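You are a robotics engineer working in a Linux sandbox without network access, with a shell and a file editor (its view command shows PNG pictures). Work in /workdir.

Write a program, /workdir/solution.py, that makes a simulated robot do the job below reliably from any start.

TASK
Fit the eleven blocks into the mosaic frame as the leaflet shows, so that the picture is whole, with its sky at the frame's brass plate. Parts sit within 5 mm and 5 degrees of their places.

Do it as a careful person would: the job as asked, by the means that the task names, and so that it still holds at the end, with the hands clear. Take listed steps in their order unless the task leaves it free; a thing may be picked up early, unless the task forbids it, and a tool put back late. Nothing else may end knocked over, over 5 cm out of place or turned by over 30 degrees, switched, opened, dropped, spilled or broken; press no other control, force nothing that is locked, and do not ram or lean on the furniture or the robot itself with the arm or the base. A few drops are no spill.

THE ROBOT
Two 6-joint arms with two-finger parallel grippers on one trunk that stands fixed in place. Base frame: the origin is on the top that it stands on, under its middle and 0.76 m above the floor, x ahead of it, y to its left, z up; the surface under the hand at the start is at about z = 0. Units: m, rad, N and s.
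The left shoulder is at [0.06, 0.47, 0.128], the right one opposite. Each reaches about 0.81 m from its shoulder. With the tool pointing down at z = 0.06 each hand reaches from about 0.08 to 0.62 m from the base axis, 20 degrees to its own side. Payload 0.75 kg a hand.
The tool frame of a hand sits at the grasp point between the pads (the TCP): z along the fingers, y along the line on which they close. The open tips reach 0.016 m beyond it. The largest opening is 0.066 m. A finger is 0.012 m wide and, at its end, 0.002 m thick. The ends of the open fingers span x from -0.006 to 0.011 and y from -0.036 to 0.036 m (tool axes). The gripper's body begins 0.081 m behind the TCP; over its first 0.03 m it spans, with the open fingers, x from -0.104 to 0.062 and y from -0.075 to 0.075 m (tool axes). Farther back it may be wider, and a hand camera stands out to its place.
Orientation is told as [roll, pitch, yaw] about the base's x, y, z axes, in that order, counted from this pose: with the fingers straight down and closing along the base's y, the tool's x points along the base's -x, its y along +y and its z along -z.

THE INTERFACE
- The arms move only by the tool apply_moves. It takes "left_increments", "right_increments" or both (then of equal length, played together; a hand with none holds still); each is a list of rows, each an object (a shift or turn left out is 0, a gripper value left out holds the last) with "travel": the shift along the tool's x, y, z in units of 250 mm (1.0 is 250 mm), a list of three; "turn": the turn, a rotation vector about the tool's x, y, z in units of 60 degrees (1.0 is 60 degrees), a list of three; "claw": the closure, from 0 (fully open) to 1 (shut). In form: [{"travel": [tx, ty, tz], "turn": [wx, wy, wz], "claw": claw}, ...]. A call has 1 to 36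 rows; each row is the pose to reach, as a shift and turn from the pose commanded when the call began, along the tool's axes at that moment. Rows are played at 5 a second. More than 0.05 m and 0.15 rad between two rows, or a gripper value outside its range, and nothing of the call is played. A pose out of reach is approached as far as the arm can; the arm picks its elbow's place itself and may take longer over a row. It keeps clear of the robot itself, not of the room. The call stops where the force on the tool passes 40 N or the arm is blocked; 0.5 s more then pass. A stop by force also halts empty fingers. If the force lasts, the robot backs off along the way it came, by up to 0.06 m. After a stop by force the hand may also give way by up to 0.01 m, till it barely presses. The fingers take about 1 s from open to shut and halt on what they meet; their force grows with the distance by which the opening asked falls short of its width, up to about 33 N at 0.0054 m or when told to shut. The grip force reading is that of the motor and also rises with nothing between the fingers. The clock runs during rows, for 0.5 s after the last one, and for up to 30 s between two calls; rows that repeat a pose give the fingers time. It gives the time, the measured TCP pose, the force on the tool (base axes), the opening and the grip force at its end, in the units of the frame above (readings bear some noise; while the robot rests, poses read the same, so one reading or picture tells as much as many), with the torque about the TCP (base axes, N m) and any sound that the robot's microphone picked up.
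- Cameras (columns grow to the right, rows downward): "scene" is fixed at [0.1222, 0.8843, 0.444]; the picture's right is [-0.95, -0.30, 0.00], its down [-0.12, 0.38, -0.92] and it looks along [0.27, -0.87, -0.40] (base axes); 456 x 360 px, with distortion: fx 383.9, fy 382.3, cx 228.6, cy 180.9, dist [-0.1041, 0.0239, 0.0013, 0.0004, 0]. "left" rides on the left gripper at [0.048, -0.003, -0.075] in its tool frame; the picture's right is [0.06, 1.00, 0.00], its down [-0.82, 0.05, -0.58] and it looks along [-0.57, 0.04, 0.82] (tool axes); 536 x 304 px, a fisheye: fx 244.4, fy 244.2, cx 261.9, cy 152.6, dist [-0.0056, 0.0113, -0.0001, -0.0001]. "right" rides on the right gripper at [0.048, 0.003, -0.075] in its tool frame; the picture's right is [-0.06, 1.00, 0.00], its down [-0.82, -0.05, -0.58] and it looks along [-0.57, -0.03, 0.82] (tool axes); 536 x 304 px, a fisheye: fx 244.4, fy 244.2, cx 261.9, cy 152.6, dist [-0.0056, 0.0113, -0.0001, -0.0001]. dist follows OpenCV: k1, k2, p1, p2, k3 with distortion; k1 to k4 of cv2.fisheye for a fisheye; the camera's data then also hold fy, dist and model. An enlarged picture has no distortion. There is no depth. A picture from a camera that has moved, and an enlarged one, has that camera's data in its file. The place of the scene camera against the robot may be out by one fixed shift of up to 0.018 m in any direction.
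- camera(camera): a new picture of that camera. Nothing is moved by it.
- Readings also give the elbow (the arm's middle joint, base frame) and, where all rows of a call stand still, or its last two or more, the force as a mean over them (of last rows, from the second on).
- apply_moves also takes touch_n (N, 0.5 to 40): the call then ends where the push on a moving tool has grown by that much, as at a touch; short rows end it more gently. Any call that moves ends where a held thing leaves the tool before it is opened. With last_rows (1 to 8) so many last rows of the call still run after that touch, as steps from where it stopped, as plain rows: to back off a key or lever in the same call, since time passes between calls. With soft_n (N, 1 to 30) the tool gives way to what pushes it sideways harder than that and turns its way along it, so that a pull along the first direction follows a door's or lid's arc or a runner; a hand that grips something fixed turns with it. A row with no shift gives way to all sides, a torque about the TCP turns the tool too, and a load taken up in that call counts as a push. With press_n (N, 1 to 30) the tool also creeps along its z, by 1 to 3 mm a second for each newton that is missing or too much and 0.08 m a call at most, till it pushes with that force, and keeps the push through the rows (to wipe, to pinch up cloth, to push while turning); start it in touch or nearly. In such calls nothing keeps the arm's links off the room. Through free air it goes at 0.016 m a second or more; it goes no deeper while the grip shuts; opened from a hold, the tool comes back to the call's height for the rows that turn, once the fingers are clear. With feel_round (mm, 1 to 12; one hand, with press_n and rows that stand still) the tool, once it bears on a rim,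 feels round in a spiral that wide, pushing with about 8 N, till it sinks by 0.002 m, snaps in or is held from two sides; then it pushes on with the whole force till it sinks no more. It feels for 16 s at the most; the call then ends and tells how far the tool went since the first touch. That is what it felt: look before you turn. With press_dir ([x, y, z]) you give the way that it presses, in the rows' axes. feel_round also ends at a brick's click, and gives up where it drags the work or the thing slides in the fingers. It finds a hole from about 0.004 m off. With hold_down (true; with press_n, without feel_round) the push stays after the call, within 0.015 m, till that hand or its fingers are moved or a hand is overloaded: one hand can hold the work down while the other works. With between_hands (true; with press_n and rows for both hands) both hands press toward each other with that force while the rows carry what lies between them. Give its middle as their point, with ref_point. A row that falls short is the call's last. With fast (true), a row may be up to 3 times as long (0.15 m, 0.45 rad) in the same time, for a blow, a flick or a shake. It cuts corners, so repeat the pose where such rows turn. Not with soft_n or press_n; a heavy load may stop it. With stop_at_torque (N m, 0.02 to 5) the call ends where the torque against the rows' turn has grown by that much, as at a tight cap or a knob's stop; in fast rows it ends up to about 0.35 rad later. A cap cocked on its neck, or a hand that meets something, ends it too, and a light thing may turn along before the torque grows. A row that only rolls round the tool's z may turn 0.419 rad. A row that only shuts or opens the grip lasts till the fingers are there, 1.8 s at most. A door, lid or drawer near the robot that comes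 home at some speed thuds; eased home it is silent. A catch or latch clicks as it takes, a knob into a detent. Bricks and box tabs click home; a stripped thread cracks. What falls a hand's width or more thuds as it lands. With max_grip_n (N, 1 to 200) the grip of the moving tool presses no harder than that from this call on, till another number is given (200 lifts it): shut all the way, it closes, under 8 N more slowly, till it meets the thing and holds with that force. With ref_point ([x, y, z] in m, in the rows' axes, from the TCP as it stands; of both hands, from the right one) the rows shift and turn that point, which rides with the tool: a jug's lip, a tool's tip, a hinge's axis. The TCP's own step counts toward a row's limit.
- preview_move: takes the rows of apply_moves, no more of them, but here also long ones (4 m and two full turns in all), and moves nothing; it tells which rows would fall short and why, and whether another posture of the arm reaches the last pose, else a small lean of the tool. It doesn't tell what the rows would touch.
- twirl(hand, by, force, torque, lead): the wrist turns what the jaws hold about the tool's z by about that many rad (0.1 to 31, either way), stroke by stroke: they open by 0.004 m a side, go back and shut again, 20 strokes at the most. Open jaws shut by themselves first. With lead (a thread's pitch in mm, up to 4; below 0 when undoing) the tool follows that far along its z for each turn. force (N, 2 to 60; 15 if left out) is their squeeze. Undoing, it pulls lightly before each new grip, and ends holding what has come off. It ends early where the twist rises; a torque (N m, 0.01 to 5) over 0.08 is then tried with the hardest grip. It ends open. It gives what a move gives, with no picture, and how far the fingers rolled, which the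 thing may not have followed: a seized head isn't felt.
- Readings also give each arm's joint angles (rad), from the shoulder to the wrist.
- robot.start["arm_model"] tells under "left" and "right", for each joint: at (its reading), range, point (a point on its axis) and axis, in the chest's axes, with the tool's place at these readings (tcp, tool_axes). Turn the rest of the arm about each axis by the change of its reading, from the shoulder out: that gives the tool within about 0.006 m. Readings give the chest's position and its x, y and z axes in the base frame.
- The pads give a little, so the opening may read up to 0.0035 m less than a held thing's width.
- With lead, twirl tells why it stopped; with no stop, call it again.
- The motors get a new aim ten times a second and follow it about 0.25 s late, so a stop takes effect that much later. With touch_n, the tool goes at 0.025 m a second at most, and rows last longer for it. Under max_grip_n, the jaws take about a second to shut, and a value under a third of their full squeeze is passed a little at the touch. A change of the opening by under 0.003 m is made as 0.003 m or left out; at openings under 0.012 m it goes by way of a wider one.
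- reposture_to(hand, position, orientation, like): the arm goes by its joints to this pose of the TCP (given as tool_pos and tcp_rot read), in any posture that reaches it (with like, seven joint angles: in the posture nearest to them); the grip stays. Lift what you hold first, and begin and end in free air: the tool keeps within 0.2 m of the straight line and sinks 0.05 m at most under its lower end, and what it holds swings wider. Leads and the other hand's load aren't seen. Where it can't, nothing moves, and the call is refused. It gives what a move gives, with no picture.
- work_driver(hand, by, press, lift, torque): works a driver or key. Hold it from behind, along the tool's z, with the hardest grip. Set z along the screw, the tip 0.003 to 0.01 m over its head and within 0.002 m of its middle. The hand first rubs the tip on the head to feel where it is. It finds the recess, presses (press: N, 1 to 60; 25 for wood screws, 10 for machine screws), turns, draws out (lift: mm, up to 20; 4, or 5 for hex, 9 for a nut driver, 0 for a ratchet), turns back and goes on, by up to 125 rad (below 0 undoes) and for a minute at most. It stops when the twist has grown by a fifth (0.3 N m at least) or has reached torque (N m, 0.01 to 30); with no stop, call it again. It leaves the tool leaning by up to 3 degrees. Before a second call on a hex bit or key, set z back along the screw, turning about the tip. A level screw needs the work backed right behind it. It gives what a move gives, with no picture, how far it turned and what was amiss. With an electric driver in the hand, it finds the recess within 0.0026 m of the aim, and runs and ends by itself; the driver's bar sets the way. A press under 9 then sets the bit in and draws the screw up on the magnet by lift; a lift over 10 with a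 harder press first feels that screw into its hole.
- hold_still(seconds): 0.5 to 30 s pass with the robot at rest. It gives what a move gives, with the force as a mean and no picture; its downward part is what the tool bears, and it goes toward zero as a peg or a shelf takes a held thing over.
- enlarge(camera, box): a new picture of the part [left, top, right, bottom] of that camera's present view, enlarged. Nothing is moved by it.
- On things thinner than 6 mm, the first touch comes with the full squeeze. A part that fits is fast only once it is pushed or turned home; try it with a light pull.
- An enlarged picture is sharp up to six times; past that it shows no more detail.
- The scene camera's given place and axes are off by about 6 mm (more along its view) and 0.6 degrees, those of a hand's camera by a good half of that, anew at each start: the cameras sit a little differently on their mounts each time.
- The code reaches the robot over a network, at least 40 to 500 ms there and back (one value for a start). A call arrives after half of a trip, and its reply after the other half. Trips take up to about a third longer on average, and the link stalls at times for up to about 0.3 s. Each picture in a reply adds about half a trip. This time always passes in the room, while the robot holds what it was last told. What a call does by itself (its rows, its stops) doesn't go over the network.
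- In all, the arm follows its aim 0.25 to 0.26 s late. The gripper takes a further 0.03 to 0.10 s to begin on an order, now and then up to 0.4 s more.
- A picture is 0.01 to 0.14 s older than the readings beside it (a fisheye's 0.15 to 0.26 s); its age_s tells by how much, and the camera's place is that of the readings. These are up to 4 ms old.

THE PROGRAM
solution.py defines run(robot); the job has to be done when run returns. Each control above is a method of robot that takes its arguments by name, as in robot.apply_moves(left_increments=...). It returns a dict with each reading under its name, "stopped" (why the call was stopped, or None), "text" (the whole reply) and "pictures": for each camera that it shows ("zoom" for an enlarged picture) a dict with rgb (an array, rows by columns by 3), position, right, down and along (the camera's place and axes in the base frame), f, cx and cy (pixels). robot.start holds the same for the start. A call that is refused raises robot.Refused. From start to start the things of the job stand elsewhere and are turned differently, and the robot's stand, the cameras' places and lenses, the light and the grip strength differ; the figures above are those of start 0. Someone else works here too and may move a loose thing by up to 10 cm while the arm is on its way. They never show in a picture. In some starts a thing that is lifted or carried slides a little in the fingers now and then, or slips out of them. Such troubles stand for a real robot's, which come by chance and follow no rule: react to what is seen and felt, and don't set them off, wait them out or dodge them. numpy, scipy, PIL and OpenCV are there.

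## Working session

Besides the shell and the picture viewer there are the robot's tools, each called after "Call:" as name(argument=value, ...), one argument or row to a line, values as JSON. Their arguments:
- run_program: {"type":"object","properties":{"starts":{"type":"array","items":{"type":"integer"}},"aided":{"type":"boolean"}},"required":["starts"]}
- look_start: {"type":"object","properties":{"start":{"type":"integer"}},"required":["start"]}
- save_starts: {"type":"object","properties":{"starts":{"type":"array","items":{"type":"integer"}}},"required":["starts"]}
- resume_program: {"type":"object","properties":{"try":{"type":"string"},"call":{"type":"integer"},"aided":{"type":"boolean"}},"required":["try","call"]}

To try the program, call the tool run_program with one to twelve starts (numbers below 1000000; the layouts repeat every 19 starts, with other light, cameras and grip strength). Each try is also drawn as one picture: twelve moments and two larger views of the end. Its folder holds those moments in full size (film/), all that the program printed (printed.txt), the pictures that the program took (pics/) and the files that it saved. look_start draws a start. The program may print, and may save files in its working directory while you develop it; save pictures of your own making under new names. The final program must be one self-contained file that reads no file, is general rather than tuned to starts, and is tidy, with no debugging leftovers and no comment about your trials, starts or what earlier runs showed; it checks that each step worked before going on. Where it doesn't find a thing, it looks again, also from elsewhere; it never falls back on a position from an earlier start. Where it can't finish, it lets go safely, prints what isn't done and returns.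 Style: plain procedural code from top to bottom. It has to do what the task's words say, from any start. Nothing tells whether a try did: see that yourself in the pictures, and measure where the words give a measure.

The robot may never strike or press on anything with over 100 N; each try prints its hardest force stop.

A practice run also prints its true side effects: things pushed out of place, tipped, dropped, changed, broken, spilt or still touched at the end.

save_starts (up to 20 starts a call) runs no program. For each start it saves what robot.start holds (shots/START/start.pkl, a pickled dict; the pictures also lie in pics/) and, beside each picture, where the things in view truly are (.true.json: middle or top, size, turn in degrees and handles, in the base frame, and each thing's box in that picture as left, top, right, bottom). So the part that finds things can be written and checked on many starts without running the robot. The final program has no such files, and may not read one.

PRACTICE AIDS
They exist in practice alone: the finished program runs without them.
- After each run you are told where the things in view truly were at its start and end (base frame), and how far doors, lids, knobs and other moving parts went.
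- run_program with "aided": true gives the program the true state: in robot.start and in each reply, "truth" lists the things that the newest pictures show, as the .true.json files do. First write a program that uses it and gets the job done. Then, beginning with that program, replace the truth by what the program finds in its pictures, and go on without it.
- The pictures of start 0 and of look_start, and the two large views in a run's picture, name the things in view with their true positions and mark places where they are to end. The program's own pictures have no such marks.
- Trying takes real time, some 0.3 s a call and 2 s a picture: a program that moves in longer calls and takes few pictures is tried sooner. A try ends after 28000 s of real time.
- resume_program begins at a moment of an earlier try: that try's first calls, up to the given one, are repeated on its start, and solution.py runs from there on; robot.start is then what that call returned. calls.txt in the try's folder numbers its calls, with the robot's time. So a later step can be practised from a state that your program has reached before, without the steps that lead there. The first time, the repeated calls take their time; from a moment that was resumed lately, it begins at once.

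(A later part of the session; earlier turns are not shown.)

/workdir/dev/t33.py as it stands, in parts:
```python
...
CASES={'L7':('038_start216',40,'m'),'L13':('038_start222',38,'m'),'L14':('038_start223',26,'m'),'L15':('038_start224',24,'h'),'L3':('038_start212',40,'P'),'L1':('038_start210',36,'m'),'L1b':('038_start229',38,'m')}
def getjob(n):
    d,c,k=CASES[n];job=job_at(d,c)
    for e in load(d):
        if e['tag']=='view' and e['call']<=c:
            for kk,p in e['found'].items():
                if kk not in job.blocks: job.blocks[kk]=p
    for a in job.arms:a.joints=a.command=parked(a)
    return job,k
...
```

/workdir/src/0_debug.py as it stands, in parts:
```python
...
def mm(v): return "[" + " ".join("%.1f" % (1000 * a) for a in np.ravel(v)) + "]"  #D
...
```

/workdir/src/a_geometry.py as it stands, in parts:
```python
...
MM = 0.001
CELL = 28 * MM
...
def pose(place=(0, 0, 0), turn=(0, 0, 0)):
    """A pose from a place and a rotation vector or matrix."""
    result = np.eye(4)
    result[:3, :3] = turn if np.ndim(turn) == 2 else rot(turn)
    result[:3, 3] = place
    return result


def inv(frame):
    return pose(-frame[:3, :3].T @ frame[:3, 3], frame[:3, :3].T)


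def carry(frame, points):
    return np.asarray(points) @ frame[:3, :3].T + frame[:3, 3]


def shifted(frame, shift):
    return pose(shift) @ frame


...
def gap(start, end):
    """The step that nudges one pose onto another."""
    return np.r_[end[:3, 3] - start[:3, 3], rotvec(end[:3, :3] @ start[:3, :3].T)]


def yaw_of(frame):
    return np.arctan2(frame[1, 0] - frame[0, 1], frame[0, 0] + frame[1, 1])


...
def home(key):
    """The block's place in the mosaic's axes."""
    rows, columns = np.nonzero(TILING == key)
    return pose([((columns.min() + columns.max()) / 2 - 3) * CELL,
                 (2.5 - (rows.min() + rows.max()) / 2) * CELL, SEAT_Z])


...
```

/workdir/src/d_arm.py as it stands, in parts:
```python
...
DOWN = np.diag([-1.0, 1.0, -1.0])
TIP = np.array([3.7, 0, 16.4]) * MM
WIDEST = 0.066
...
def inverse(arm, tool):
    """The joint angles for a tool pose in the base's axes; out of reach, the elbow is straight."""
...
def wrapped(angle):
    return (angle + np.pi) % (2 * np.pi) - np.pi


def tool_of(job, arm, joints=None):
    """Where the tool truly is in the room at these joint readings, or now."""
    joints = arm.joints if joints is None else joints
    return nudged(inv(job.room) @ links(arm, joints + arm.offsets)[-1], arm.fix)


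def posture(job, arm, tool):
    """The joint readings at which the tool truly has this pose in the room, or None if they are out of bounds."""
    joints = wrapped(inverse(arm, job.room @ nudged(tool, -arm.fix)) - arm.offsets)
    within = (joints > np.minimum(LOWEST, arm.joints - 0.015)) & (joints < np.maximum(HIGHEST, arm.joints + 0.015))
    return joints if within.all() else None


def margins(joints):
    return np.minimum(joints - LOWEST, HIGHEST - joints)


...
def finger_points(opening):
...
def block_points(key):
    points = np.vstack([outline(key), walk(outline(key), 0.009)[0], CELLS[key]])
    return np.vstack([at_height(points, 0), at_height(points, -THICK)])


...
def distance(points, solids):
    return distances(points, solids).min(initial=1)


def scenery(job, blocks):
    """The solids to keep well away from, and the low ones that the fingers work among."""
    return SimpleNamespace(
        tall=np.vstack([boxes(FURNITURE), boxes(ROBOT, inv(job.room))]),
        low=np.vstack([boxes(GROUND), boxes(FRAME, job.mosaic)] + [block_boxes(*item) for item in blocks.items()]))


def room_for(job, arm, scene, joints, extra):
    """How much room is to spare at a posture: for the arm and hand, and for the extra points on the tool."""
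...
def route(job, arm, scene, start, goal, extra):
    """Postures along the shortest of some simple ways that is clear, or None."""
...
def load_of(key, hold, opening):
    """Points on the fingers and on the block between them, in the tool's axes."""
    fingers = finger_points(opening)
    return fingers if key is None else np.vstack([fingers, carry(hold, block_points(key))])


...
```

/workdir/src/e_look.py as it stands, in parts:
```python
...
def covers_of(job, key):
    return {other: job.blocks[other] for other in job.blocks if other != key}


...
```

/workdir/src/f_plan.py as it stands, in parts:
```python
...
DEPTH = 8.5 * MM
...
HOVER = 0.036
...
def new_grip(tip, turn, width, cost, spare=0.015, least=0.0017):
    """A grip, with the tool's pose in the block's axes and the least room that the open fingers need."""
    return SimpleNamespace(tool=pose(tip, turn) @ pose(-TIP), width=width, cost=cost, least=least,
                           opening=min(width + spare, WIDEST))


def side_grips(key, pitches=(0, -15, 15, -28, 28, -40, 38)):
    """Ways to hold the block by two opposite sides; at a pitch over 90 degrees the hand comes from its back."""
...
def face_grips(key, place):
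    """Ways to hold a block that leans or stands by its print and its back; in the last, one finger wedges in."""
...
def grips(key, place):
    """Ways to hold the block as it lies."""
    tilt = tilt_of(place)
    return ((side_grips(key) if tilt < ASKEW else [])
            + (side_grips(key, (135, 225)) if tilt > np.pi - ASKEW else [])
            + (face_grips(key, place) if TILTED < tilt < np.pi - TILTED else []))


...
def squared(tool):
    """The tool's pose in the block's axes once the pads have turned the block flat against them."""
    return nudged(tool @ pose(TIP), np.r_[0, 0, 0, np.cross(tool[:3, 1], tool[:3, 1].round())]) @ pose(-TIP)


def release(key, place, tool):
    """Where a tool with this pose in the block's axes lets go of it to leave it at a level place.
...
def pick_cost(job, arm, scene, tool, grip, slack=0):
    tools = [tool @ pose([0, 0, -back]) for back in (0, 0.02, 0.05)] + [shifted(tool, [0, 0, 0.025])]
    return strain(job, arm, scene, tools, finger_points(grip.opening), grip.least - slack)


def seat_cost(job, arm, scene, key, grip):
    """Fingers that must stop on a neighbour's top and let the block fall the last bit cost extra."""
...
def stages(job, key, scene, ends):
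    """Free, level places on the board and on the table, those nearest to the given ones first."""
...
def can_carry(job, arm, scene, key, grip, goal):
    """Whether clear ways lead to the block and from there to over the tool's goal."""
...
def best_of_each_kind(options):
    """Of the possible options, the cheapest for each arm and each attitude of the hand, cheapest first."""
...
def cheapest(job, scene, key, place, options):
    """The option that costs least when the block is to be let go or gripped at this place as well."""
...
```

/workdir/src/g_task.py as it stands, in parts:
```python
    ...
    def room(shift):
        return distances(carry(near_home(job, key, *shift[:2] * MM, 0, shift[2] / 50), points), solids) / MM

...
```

```bash
cd /workdir && sed -n 14,50p runs/038_start248/say.txt | cut -c1-190; grep -l "width 0.02 " runs/0*/say.txt | while read f; do echo $f $(grep -c "plan m.*width 0.02 " $f) $(grep END $f); done | grep -v " 0 "; cd dev; cat > t35.py <<'E'
from t33 import *
CASES['L1c']=('038_start248',38,'m')
for n in ('L1','L1b','L1c'):
    job,k=getjob(n);p=job.blocks[k];scene=scenery(job,job.blocks);arm=job.arms[1]
    print(n,mm(carry(p,[0,0,-.01])),'low',mm(distance(carry(p,block_points(k)),scenery(job,{}).low)),'tall',mm(distance(carry(p,block_points(k)),scene.tall)))
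    rows=[]
    for g in face_grips(k,p):
        if g.least<0:
            tool=p@g.tool;bm=fm=jm=1
            for t in (tool,tool@pose([0,0,-.02]),tool@pose([0,0,-.05]),shifted(tool,[0,0,.025])):
                j=wrapped(inverse(arm,job.room@t)-arm.offsets)
                b,f=room_for(job,arm,scene,j,finger_points(g.opening));bm=min(bm,b);fm=min(fm,f);jm=min(jm,margins(j).min())
            rows.append((min(bm/.004,(fm+.005)/.002,jm/.05),mm(carry(g.tool,TIP)),mm([bm,fm]),round(jm,2),j.round(2),tool[:3,2].round(2),tool[:3,0].round(2)))
    for r in sorted(rows,key=lambda r:-r[0])[:5]: print('  ',*r[1:])
E
python t35.py
```

```text
25 67s found k 0.93 off [-4.4 0.9 -4.1] yaw -0.1 tilt 0.1/0
25 67s found P 0.89 off [-4.7 0.2 -3.6] yaw -0.1 tilt 0.0/0
35 93s round m 4 0.79 [-4.9 -0.7 -0.5] yaw -0.0 tilt 34.4/33;
35 93s found m 0.79 off [-4.9 -0.7 -0.5] yaw -0.0 tilt 34.4/33
38 108s found N 0.76 off [-0.8 1.0 -0.4] yaw 0.1 tilt 0.0/0
38 108s found Z 0.91 off [-0.7 0.3 -1.4] yaw -0.3 tilt 0.0/0
38 108s found L 0.78 off [-0.0 0.6 0.8] yaw 0.4 tilt 5.7/0
38 108s found B 0.92 off [0.3 0.8 -0.6] yaw -0.0 tilt 0.0/0
40 117s found T 0.94 off [-0.7 1.7 -0.8] yaw -0.2 tilt 0.0/0
43 126s found c 0.9 off [-2.2 0.5 -5.5] yaw -0.0 tilt 0.0/0
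43 126s stroke m right cost 1.49 spot [-6.0 13.9 0.0] shift [-9.9 -0.1 2.6 -53.3 -41.5 2.6] axis [ 0.56 -0.32 -0.77] x [ 0.66 -0.38  0.64]
46 145s   sight m 0.86 moved [4.4 0.4 0.0 0.5 0.7 2.5] off [-0.5 -0.3 -0.5] yaw 0.1 tilt 34.5/33
46 145s SETBACK the middling block lies differently than was thought
47 149s stroke m right cost 1.56 spot [-6.0 13.9 0.0] shift [-9.9 -0.1 2.6 -50.5 44.0 2.6] axis [ 0.6  -0.22 -0.77] x [ 0.72 -0.26  0.64]
49 161s   sight m 0.81 moved [-0.3 0.3 -0.0 0.9 0.3 1.7] off [-0.7 0.0 -0.5] yaw 0.2 tilt 34.5/33
51 167s       inch [0.4 -0.7 -2.9 -0.5 -3.1 4.3] step [0.0 8.7 0.0 -10.4 0.0 11.3] [0.0 0.0 0.0 0.0 0.0 0.0]
53 170s   pressed [3.3 0.8 0.7 -0.4 -14.1 3.4] [-1.8, 0.3, 11.3]
55 180s   dragged [-50.5 44.0 2.6] [-48.0 45.8 -5.4 152.7 381.4 6.2] [1.6, 1.5, 1.5]
55 180s       inch [-0.0 0.0 12.0 0.0 0.0 0.0] step [0.0 -29.4 -0.0 4.8 15.0 -11.1] [0.0 0.0 0.0 0.0 0.0 0.0]
59 185s   sight m 0.44 moved [48.0 -36.5 -9.7 -0.6 -602.1 -25.7] off [2.4 0.7 -9.4] yaw -0.3 tilt 0.0/28
59 185s SETBACK the middling block is not where it was
70 216s round m 4 0.84 [-4.6 -0.5 -0.4] yaw 0.6 tilt 28.5/28; 0.62 [-9.7 -0.4 -3.9] yaw 171.9 tilt 119.4/28; 0.54 [-6.3 -0.5 -1.2] yaw -17.3 tilt 150.3/28;
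70 216s found m 0.84 off [-4.6 -0.5 -0.4] yaw 0.6 tilt 28.5/28
70 216s stroke m right cost 1.75 spot [-6.0 -0.1 0.0] shift [-10.5 -0.1 3.1 -53.6 -41.9 3.1] axis [ 0.61 -0.35 -0.71] x [ 0.61 -0.35  0.71]
73 249s   sight m 0.86 moved [4.6 0.6 0.2 1.5 1.3 -0.4] off [-0.0 0.1 -0.2] yaw 0.6 tilt 28.6/28
75 255s       inch [-0.7 0.3 -1.8 0.5 -5.2 2.4] step [1.5 4.3 0.0 0.0 0.0 5.5] [0.0 0.0 0.0 0.0 0.0 0.0]
77 258s   pressed [3.3 0.9 -0.3 2.0 -16.5 2.0] [1.7, 1.5, 9.0]
79 268s   dragged [-53.6 -41.9 3.1] [-50.5 -40.3 -11.2 108.9 175.2 4.7] [2.2, 2.3, -4.9]
79 268s       inch [-0.0 0.0 12.0 0.0 0.0 0.0] step [0.0 -35.3 0.0 21.8 14.1 -35.4] [0.0 0.0 0.0 0.0 0.0 0.0]
83 273s   sight m 0.77 moved [51.0 42.1 -1.3 -13.5 -178.2 -14.9] off [-2.0 0.3 -0.1] yaw -0.5 tilt 18.4/20
83 273s stroke m right cost 1.72 spot [-6.0 -0.3 0.0] shift [-11.4 -0.4 2.1 -54.2 -42.3 2.1] axis [ 0.61 -0.35 -0.71] x [ 0.61 -0.35  0.71]
85 279s   sight m 0.8 moved [0.8 -0.5 0.4 27.3 0.3 17.1] off [-1.2 -0.0 0.2] yaw 0.8 tilt 18.4/20
87 284s       inch [0.1 -0.2 -3.0 -8.2 3.4 2.8] step [0.0 8.4 -0.0 -5.7 0.0 0.0] [0.0 0.0 0.0 0.0 0.0 0.0]
88 285s       inch [-0.9 -1.5 -1.6 -3.5 -0.6 2.1] step [0.0 4.1 0.0 2.3 5.7 0.0] [0.0 0.0 0.0 -0.0 0.0 0.0]
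90 288s   pressed [4.3 -0.2 -0.6 1.9 -14.1 1.7] [2.3, 1.0, 6.2]
92 298s   dragged [-54.2 -42.3 2.1] [-51.8 -41.7 -11.5 122.8 203.6 1.5] [1.8, 2.4, -5.8]
92 298s       inch [-0.0 0.0 12.0 0.0 0.0 0.0] step [0.0 -35.3 0.0 20.2 14.8 -33.4] [0.0 0.0 0.0 0.0 0.0 0.0]
runs/032_start134/say.txt 1 67 205s END worst 0.0 mm 0.0 deg
runs/032_start153/say.txt 1 63 207s END worst 0.0 mm 0.0 deg
runs/033_start115/say.txt 3 123 334s END worst 0.0 mm 0.0 deg
runs/033_start153/say.txt 6 234 627s END worst 0.0 mm 0.0 deg
runs/033_start172/say.txt 6 150 378s END worst 0.0 mm 0.0 deg
runs/034_start115/say.txt 4 131 347s END worst 0.0 mm 0.0 deg
runs/034_start134/say.txt 1 75 176s END worst 0.0 mm 0.0 deg
runs/034_start191/say.txt 1 72 158s END worst 0.0 mm 0.0 deg
runs/036_start123/say.txt 6 358 1032s END worst 0.0 mm 0.0 deg
runs/037_start141/say.txt 2 299 713s END worst 0.0 mm 0.0 deg
runs/038_start248/say.txt 1 580 1139s END kBcPZmhLNTS worst 2.3 mm 0.4 deg
runs/040_start228/say.txt 2 184 420s END worst 0.0 mm 0.0 deg
runs/040_start247/say.txt 1 323 574s END worst 0.0 mm 0.0 deg
L1 [130.3 -320.2 15.5] low [-0.3] tall [-1.5]
   [-5.0 28.0 -10.0] [9.7 -2.4] 0.42 [ 0.74  0.49  1.82 -1.17  0.75  0.11] [ 0.65 -0.25 -0.72] [-0.21 -0.97  0.14]
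   [-5.0 14.0 -10.0] [10.2 -2.4] 0.4 [ 0.71  0.46  1.86 -1.19  0.73  0.12] [ 0.65 -0.25 -0.72] [-0.21 -0.97  0.14]
   [-5.0 28.0 -10.0] [4.3 -1.6] 0.09 [ 0.62  0.38  1.97 -1.31  0.41  0.1 ] [ 0.68  0.01 -0.74] [ 0.01 -1.   -0.  ]
   [-5.0 0.0 -10.0] [2.2 -3.2] 0.47 [ 0.74  0.56  1.74 -1.12  0.98  0.14] [ 0.59 -0.45 -0.67] [-0.39 -0.89  0.26]
   [-5.0 0.0 -10.0] [5.1 -3.2] -0.01 [ 0.73  0.54  1.76 -1.13  0.97 -3.  ] [ 0.59 -0.45 -0.67] [ 0.39  0.89 -0.26]
L1b [125.9 -317.0 15.2] low [-0.8] tall [2.8]
   [-5.0 28.0 -10.0] [7.5 -1.8] 0.1 [ 0.63  0.38  1.97 -1.3   0.42  0.11] [ 0.67  0.01 -0.74] [ 0.01 -1.   -0.  ]
   [-5.0 28.0 -10.0] [9.9 -2.5] 0.43 [ 0.74  0.49  1.82 -1.16  0.76  0.12] [ 0.65 -0.25 -0.72] [-0.21 -0.97  0.14]
   [-5.0 14.0 -10.0] [13.4 -2.6] 0.4 [ 0.71  0.46  1.86 -1.19  0.73  0.12] [ 0.65 -0.25 -0.72] [-0.21 -0.97  0.14]
   [-5.0 0.0 -10.0] [5.3 -3.4] 0.47 [ 0.75  0.56  1.74 -1.12  0.98  0.14] [ 0.58 -0.45 -0.68] [-0.39 -0.89  0.26]
   [-5.0 0.0 -10.0] [7.2 -3.4] -0.01 [ 0.74  0.54  1.76 -1.13  0.98 -3.  ] [ 0.58 -0.45 -0.68] [ 0.39  0.89 -0.26]
L1c [124.1 -317.7 14.5] low [-1.7] tall [5.0]
   [-5.0 27.9 -10.0] [6.7 -2.4] 0.08 [ 0.62  0.38  1.96 -1.23  0.41  0.03] [ 0.66  0.01 -0.75] [ 0.01 -1.    0.  ]
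   [-5.0 13.9 -10.0] [12.6 -3.1] 0.39 [ 0.71  0.46  1.85 -1.16  0.73  0.08] [ 0.63 -0.24 -0.73] [-0.2  -0.97  0.15]
   [-5.0 27.9 -10.0] [15.3 -3.2] 0.42 [ 0.74  0.49  1.81 -1.14  0.75  0.08] [ 0.63 -0.24 -0.73] [-0.2  -0.97  0.15]
   [-5.0 -0.1 -10.0] [5.8 -3.8] 0.47 [ 0.75  0.56  1.73 -1.1   0.98  0.12] [ 0.57 -0.45 -0.69] [-0.38 -0.89  0.27]
   [-5.0 27.9 -10.0] [1.3 -4.0] 0.42 [ 0.8   0.61  1.65 -1.06  1.03  0.11] [ 0.57 -0.45 -0.69] [-0.38 -0.89  0.27]
```

```bash
cd /workdir/dev; cat > t36.py <<'E'
from t33 import *
CASES['L1c']=('038_start248',38,'m')
for n in ('L1','L1b','L1c'):
    job,key=getjob(n)
    place, everything, rest = job.blocks[key], scenery(job, job.blocks), scenery(job, covers_of(job, key))
    takes=[(grip.cost + pick_cost(job, arm, everything, place @ grip.tool, grip),arm,grip) for grip in grips(key,place) for arm in job.arms]
    takes=best_of_each_kind(takes);print(n,[round(t[0],2) for t in takes])
    seats = best_of_each_kind([(grip.cost + seat_cost(job, arm, rest, key, grip), arm, grip) for grip in side_grips(key) for arm in job.arms])
    c=0;st=stages(job, key, rest, [place, job.mosaic @ home(key)]);a=b=0
    for stage in st:
        there = scenery(job, dict(job.blocks, **{key: stage}))
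        onward = cheapest(job, there, key, stage, seats)[0]
        cost, arm, grip = cheapest(job, rest, key, stage, takes)
        a+=onward<np.inf;b+=cost<np.inf
        if arm and onward<np.inf:
            c+=1
            if c<6: print('  ',mm(gap(np.eye(4),stage)),round(cost,2),round(onward,2),can_carry(job,arm,rest,key,grip,release(key,stage,grip.tool)))
    print(len(st),a,b,c)
E
python t36.py; diff ../bak/031/f_plan.py ../src/f_plan.py | head -80
```

```text
L1 [np.float64(3.26), np.float64(4.05), np.float64(4.08)]
   [0.0 -300.0 29.0 0.0 0.0 -1047.2] 3.68 0.5 False
   [0.0 -300.0 29.0 0.0 0.0 2094.4] 3.26 1.85 False
   [-150.0 0.0 20.0 0.0 0.0 3141.6] 4.46 0.43 False
   [-180.0 -180.0 20.0 -0.0 -0.0 -2618.0] 4.48 2.15 False
   [-180.0 -120.0 20.0 0.0 0.0 2094.4] 3.46 0.32 False
616 438 84 41
L1b [np.float64(3.15), np.float64(3.83), np.float64(3.87)]
   [-150.0 -120.0 20.0 0.0 0.0 3141.6] 4.48 0.79 False
   [-150.0 -180.0 20.0 0.0 0.0 3141.6] 4.48 0.41 False
   [-180.0 -180.0 20.0 0.0 0.0 -1047.2] 4.95 1.75 False
   [-150.0 0.0 20.0 0.0 0.0 3141.6] 4.21 0.43 False
   [-180.0 -180.0 20.0 -0.0 -0.0 -2618.0] 4.31 1.78 False
614 439 87 48
L1c [np.float64(3.15), np.float64(3.84), np.float64(4.01)]
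   [0.0 -300.0 29.0 0.0 0.0 1570.8] 3.85 0.81 False
   [-30.0 -300.0 29.0 0.0 0.0 -523.6] 3.66 0.29 False
   [-30.0 -300.0 29.0 0.0 0.0 2618.0] 3.75 0.29 False
   [-150.0 -120.0 20.0 0.0 0.0 3141.6] 4.61 0.82 False
   [-150.0 -180.0 20.0 0.0 0.0 3141.6] 3.83 0.42 False
428 256 91 47
6d5
< TILTED = 0.25
16,17c15,22
< def grips(key):
<     """Ways to hold the block by two opposite sides, with the tool's pose in the block's axes."""
---
> def new_grip(tip, turn, width, cost, spare=0.015, least=0.0017):
>     """A grip, with the tool's pose in the block's axes and the least room that the open fingers need."""
>     return SimpleNamespace(tool=pose(tip, turn) @ pose(-TIP), width=width, cost=cost, least=least,
>                            opening=min(width + spare, WIDEST))
> 
> 
> def side_grips(key, pitches=(0, -15, 15, -28, 28, -40, 38)):
>     """Ways to hold the block by two opposite sides; at a pitch over 90 degrees the hand comes from its back."""
24,29c29,50
<                 for pitch in np.radians([0, -15, 15, -28, 28, -40, 38]) if count < 3 else ():
<                     width, lever = count * CELL - 2 * INSET, abs(x - spots[:, 0].mean())
<                     tip = pose(turn @ [x, y, 0.004 * abs(pitch) - DEPTH], turn @ rot([0, pitch, 0]) @ DOWN)
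<                     cost = 20 * lever + 8 * abs(y - spots[:, 1].mean()) + (3.5 if pitch < 0 else 2.5) * pitch ** 2
<                     result.append(SimpleNamespace(tool=tip @ pose(-TIP), width=width, cost=cost,
<                                                   opening=min(width + 0.015, WIDEST)))
---
>                 for pitch in np.radians(pitches) if count < 3 else ():
>                     slant, depth = np.arcsin(np.sin(pitch)), DEPTH - 0.004 * abs(np.arcsin(np.sin(pitch)))
>                     cost = [20, 8] @ np.abs([x, y] - spots.mean(0)) + (3.5 if slant < 0 else 2.5) * slant ** 2
>                     result.append(new_grip(turn @ [x, y, -depth if np.cos(pitch) > 0 else depth - THICK],
>                                            turn @ rot([0, pitch, 0]) @ DOWN, count * CELL - 2 * INSET, cost))
>     return result
> 
> 
> def face_grips(key, place):
>     """Ways to hold a block that leans or stands by its print and its back; in the last, one finger wedges in."""
>     result, uphill = [], place[2, :3] * [1, 1, 0] / np.sin(tilt_of(place))
>     spots = at_height(SPOTS[key], -THICK / 2)
>     for spot in spots[spots @ uphill > (spots @ uphill).max() - 0.02]:
>         lever = np.linalg.norm(np.cross(spot - np.r_[CELLS[key].mean(0), -THICK / 2], uphill))
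>         tip = spot + (CELL / 2 - INSET - DEPTH) * uphill
>         for across in (np.eye(3)[2], -np.eye(3)[2]):
>             for pitch in np.radians([0, -15, 15, -28, 28]):
>                 turn = np.c_[np.cross(uphill, across), across, -uphill] @ rot([0, pitch, 0])
>                 for roll, spare, least in [(roll, 0.015 + 0.01 * abs(roll), 0.0017) for roll in (0, -0.25, 0.25, -0.5, 0.5)
>                                            ] + [(0.25, 0.008, -0.005)]:
>                     result.append(new_grip(tip, turn @ rot([roll * across[2], 0, 0]), THICK,
>                                            1 + 1000 * lever ** 2 + 3 * pitch ** 2 + 3 * abs(roll) + (least < 0), spare, least))
32a54,86
> def grips(key, place):
>     """Ways to hold the block as it lies."""
>     tilt = tilt_of(place)
>     return ((side_grips(key) if tilt < ASKEW else [])
>             + (side_grips(key, (135, 225)) if tilt > np.pi - ASKEW else [])
>             + (face_grips(key, place) if TILTED < tilt < np.pi - TILTED else []))
> 
> 
> def is_upright(tool):
>     """Whether a tool with this pose in the block's axes holds it by its sides, from above its print."""
>     return abs(tool[2, 1]) < 0.5 and tool[2, 2] < 0
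> 
> 
> def squared(tool):
>     """The tool's pose in the block's axes once the pads have turned the block flat against them."""
>     return nudged(tool @ pose(TIP), np.r_[0, 0, 0, np.cross(tool[:3, 1], tool[:3, 1].round())]) @ pose(-TIP)
> 
> 
> def release(key, place, tool):
>     """Where a tool with this pose in the block's axes lets go of it to leave it at a level place.
> 
>     Held by its faces, the block is stood aslant on an edge, so that it falls on its
>     back. Held from its back, it is stood on a side, to be taken by its faces next.
>     """
>     if is_upright(tool):
>         return place @ tool
>     tool = squared(tool)
>     way = np.r_[max(standing_sides(key), key=lambda side: side @ tool[:2, 2]), 0]
>     edge = max(at_height(outline(key), -THICK), key=lambda corner: corner @ way)
>     angle, back = (0.79, 0) if abs(tool[2, 1]) > 0.5 else (np.pi / 2, 0.025)
>     return place @ pose(edge - back * way, tipped(way, angle)) @ pose(-edge) @ tool
> 
> 
49,50c103
< def pick_cost(job, arm, scene, place, grip, least=0.0017):
```

```bash
cd /workdir/dev; cat > t37.py <<'E'
from t33 import *
job,key=getjob('L1b')
place, everything, rest = job.blocks[key], scenery(job, job.blocks), scenery(job, covers_of(job, key))
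takes=[(grip.cost + pick_cost(job, arm, everything, place @ grip.tool, grip),arm,grip) for grip in grips(key,place) for arm in job.arms]
takes=best_of_each_kind(takes)
stage=pose([-.15,-.18,.02],[0,0,np.pi])
cost, arm, grip = cheapest(job, rest, key, stage, takes)
tool=place@grip.tool;goal=release(key,stage,grip.tool)
print(bool(route(job, arm, everything, tool_of(job, arm), tool @ pose([0, 0, -0.05]),finger_points(WIDEST))))
load=load_of(key, inv(squared(grip.tool)), grip.width)
print(bool(route(job, arm, rest, shifted(tool, [0, 0, 0.025]), shifted(goal, [0, 0, HOVER]),load)))
for t in (tool,shifted(tool, [0, 0, 0.025]),shifted(goal, [0, 0, HOVER])):
    j=posture(job,arm,t);print(mm(t[:3,3]),t[:3,2].round(2),j.round(2),mm(room_for(job,arm,rest,j,load)))
t=shifted(tool, [0, 0, 0.025])
for b in np.arange(0,.1,.01):
    j=posture(job,arm,t@pose([0,0,-b]));print(b,j.round(2),mm(room_for(job,arm,rest,j,load)))
E
python t37.py
```

```text
True
False
[110.3 -285.4 30.1] [ 0.67  0.01 -0.74] [ 0.63  0.45  1.99 -1.49  0.4   0.31] [7.5 -2.6]
[110.3 -285.4 55.1] [ 0.67  0.01 -0.74] [ 0.63  0.38  1.97 -1.3   0.42  0.11] [7.5 2.0]
[-146.1 -211.8 67.8] [-0.7   0.   -0.71] [0.76 0.52 1.72 0.43 1.53 2.13] [37.3 36.0]
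0.0 [ 0.63  0.38  1.97 -1.3   0.42  0.11] [7.5 2.0]
0.01 [ 0.64  0.35  1.98 -1.26  0.43  0.07] [7.5 -0.3]
0.02 [ 0.65  0.31  2.   -1.22  0.45  0.04] [7.6 -7.7]
0.03 [ 0.67  0.28  2.01 -1.18  0.46  0.  ] [9.8 -3.4]
0.04 [ 0.68  0.25  2.02 -1.15  0.48 -0.03] [14.3 -2.6]
0.05 [ 0.69  0.22  2.03 -1.11  0.5  -0.06] [21.5 -8.1]
0.06 [ 0.71  0.18  2.04 -1.08  0.53 -0.09] [30.0 -1.4]
0.07 [ 0.72  0.15  2.05 -1.04  0.55 -0.12] [39.1 5.4]
0.08 [ 0.74  0.12  2.05 -1.01  0.57 -0.14] [48.5 12.1]
0.09 [ 0.76  0.09  2.06 -0.99  0.6  -0.17] [58.0 18.9]
```

```bash
cd /workdir && cp -r src bak/043 && cd dev && cat > t38.py <<'E'
from t33 import *
from itertools import product
V=np.arange(0,24,1.)*MM
FACE=np.vstack([np.c_[-0.005-0.36*V,0*V,-V],np.c_[0.005+0.22*V,0*V,-V]])
def skew_grips(key,twists,rolls,pitches,overlap=6*MM,spare=2.8*MM):
    result=[]
    for angles in product(twists,rolls,pitches):
        turn=Rotation.from_euler("ZXY",angles,degrees=True).as_matrix()@DOWN
        face=FACE@turn.T
        face[:,2]-=face[:,2].min()+overlap
        rise=turn[2,1]/turn[1,1]
        # upper finger: lowest point at overlap below the top
        half=(0.0135+np.abs(face[face[:,2]<0.001,1]).max())/turn[1,1]
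        depth=-face[0,2]+(FACE@turn.T)[0,2]+half*abs(turn[2,1])
        for plain in side_grips(key,(0,)):
            if plain.width<CELL:
                base=plain.tool@pose(TIP-[0,0,DEPTH],DOWN)
                g=new_grip(carry(base,[0,0,-depth]),base[:3,:3]@turn,plain.width,0,2*half+2*spare-plain.width);g.angles=angles;g.x=mm(base[:2,3]);g.depth=depth;g.q=round(np.degrees(yaw_of(base)))
                result.append(g)
    return result
for n in sys.argv[1:]:
    job,k=getjob(n);scene=scenery(job,job.blocks);arm=job.arms[1];p=job.blocks[k];rows=[];t0=time.time()
    G=skew_grips(k,(0,-20,20,-35,35),(0,-7,7,-13,13,-18,18),(-45,-40,-25,25,38))
    for g in G:
        tool=p@g.tool;bm=fm=jm=1
        for t in (tool,tool@pose([0,0,-.02]),tool@pose([0,0,-.05]),shifted(tool,[0,0,.025])):
            j=posture(job,arm,t)
            if j is None: bm=-1;break
            b,f=room_for(job,arm,scene,j,finger_points(g.opening));bm=min(bm,b);fm=min(fm,f);jm=min(jm,margins(j).min())
            if bm<-.006 or fm<0:break
        else:
            rows.append((min((bm+.008)/.01,fm/.0025,(jm+.05)/.12),g.q,g.x,g.angles,'depth',mm(g.depth),'open',mm(g.opening),'body/finger',mm([bm+.008,fm]),round(jm,2)))
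    print(n,len(G),len(rows),round(time.time()-t0))
    for r in sorted(rows,key=lambda r:-r[0])[:12]: print('  %.2f'%r[0],*r[1:])
E
(python t38.py L7 L13 > /tmp/a.txt & python t38.py L14 L15 > /tmp/b.txt; wait); cat /tmp/a.txt /tmp/b.txt
```

```text
L7 3850 28 4
  0.35 90 [0.0 35.0] (35, 7, -45) depth [5.8] open [59.2] body/finger [3.5 1.9] 0.44
  0.33 90 [0.0 28.0] (35, 7, -45) depth [5.8] open [59.2] body/finger [3.3 1.7] 0.43
  0.30 90 [0.0 21.0] (35, 7, -45) depth [5.8] open [59.2] body/finger [3.0 1.4] 0.42
  0.28 90 [0.0 14.0] (35, 7, -45) depth [5.8] open [59.2] body/finger [2.8 1.2] 0.41
  0.28 90 [0.0 28.0] (35, 13, -40) depth [8.9] open [59.4] body/finger [5.0 0.7] 0.46
  0.28 90 [0.0 21.0] (35, 13, -40) depth [8.9] open [59.4] body/finger [6.4 0.7] 0.45
  0.28 90 [0.0 14.0] (35, 13, -40) depth [8.9] open [59.4] body/finger [8.0 0.7] 0.44
  0.28 90 [0.0 7.0] (35, 13, -40) depth [8.9] open [59.4] body/finger [7.8 0.7] 0.43
  0.28 90 [-0.0 -0.0] (35, 13, -40) depth [8.9] open [59.4] body/finger [7.5 0.7] 0.41
  0.28 90 [-0.0 -7.0] (35, 13, -40) depth [8.9] open [59.4] body/finger [7.3 0.7] 0.4
  0.28 90 [-0.0 -14.0] (35, 13, -40) depth [8.9] open [59.4] body/finger [7.0 0.7] 0.39
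  0.28 90 [-0.0 -21.0] (35, 13, -40) depth [8.9] open [59.4] body/finger [6.8 0.7] 0.38
L13 3850 319 4
  1.99 90 [0.0 21.0] (35, -7, 25) depth [7.0] open [55.9] body/finger [21.8 5.0] 0.52
  1.99 90 [0.0 28.0] (35, -7, 25) depth [7.0] open [55.9] body/finger [22.3 5.0] 0.51
  1.99 90 [0.0 35.0] (35, -7, 25) depth [7.0] open [55.9] body/finger [22.8 5.0] 0.5
  1.97 -90 [0.0 21.0] (35, 0, -40) depth [2.8] open [56.4] body/finger [19.7 5.9] 0.41
  1.97 -90 [0.0 28.0] (35, 0, -40) depth [2.8] open [56.4] body/finger [19.7 7.4] 0.4
  1.97 -90 [0.0 35.0] (35, 0, -40) depth [2.8] open [56.4] body/finger [19.7 7.4] 0.39
  1.89 -90 [0.0 35.0] (35, 7, -25) depth [6.8] open [53.3] body/finger [18.9 5.3] 0.51
  1.55 -90 [0.0 21.0] (20, 7, -40) depth [5.2] open [44.8] body/finger [15.5 3.9] 0.42
  1.55 -90 [0.0 28.0] (20, 7, -40) depth [5.2] open [44.8] body/finger [15.5 5.3] 0.41
  1.55 -90 [0.0 35.0] (20, 7, -40) depth [5.2] open [44.8] body/finger [15.5 6.3] 0.4
  1.54 90 [0.0 14.0] (35, -7, 38) depth [6.3] open [60.5] body/finger [15.4 4.2] 0.41
  1.53 -90 [0.0 35.0] (35, 7, -40) depth [6.0] open [57.7] body/finger [15.3 4.7] 0.37
L14 3850 36 4
  1.56 -90 [-0.0 -35.0] (35, 0, 38) depth [2.9] open [59.2] body/finger [15.6 7.6] 0.55
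  1.38 -90 [-0.0 -28.0] (35, 0, 38) depth [2.9] open [59.2] body/finger [13.8 4.6] 0.53
  1.25 -90 [-0.0 -35.0] (35, 7, 38) depth [6.2] open [58.7] body/finger [12.5 7.5] 0.62
  1.06 90 [-0.0 -35.0] (35, 0, -45) depth [2.5] open [58.0] body/finger [10.6 7.5] 0.58
  1.04 -90 [-0.0 -28.0] (35, 7, 38) depth [6.2] open [58.7] body/finger [10.4 3.3] 0.64
  1.02 -90 [-0.0 -35.0] (35, -7, 38) depth [6.3] open [60.5] body/finger [10.2 4.9] 0.42
  0.88 90 [-0.0 -35.0] (20, 7, -45) depth [4.9] open [45.5] body/finger [8.8 6.8] 0.57
  0.84 90 [-0.0 -35.0] (35, 7, -45) depth [5.8] open [59.2] body/finger [8.4 5.1] 0.5
  0.78 -90 [-0.0 -35.0] (35, 13, 38) depth [9.0] open [58.9] body/finger [7.8 4.7] 0.61
  0.73 90 [-0.0 -28.0] (20, 7, -45) depth [4.9] open [45.5] body/finger [7.3 5.7] 0.59
  0.71 -90 [-0.0 -21.0] (35, 0, 38) depth [2.9] open [59.2] body/finger [7.1 2.5] 0.52
  0.65 -90 [-0.0 -35.0] (20, -13, 38) depth [7.7] open [47.8] body/finger [11.0 1.6] 0.54
L15 2450 100 2
  1.36 -90 [-0.0 -21.0] (-20, 7, 38) depth [5.4] open [46.3] body/finger [13.6 7.1] 0.21
  1.35 -90 [-0.0 -21.0] (0, 18, 25) depth [8.9] open [37.3] body/finger [16.6 3.4] 0.26
  1.31 -90 [-0.0 -21.0] (-35, 0, 38) depth [2.9] open [59.2] body/finger [13.1 8.5] 0.3
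  1.28 -90 [-0.0 -21.0] (-35, -7, 38) depth [6.2] open [58.7] body/finger [12.8 7.8] 0.17
  1.18 -90 [-0.0 -21.0] (0, 18, 38) depth [7.9] open [36.6] body/finger [13.1 2.9] 0.12
  1.16 -90 [-0.0 -21.0] (35, 7, 38) depth [6.2] open [58.7] body/finger [12.4 2.9] 0.1
  1.12 -90 [-0.0 -21.0] (-35, 7, 38) depth [6.3] open [60.5] body/finger [13.3 2.8] 0.42
  1.12 90 [-0.0 -21.0] (0, -18, -40) depth [7.7] open [36.4] body/finger [26.8 2.8] 0.12
  1.09 90 [-0.0 -21.0] (-20, -7, -45) depth [4.9] open [45.5] body/finger [10.9 6.9] 0.24
  1.09 -90 [0.0 0.0] (-35, 13, 38) depth [9.4] open [62.3] body/finger [10.9 4.2] 0.52
  1.05 90 [-0.0 -21.0] (-20, 0, -45) depth [2.5] open [44.4] body/finger [10.5 6.3] 0.13
  1.05 -90 [-0.0 -21.0] (-20, 0, 38) depth [2.9] open [45.1] body/finger [13.4 6.3] 0.08
```

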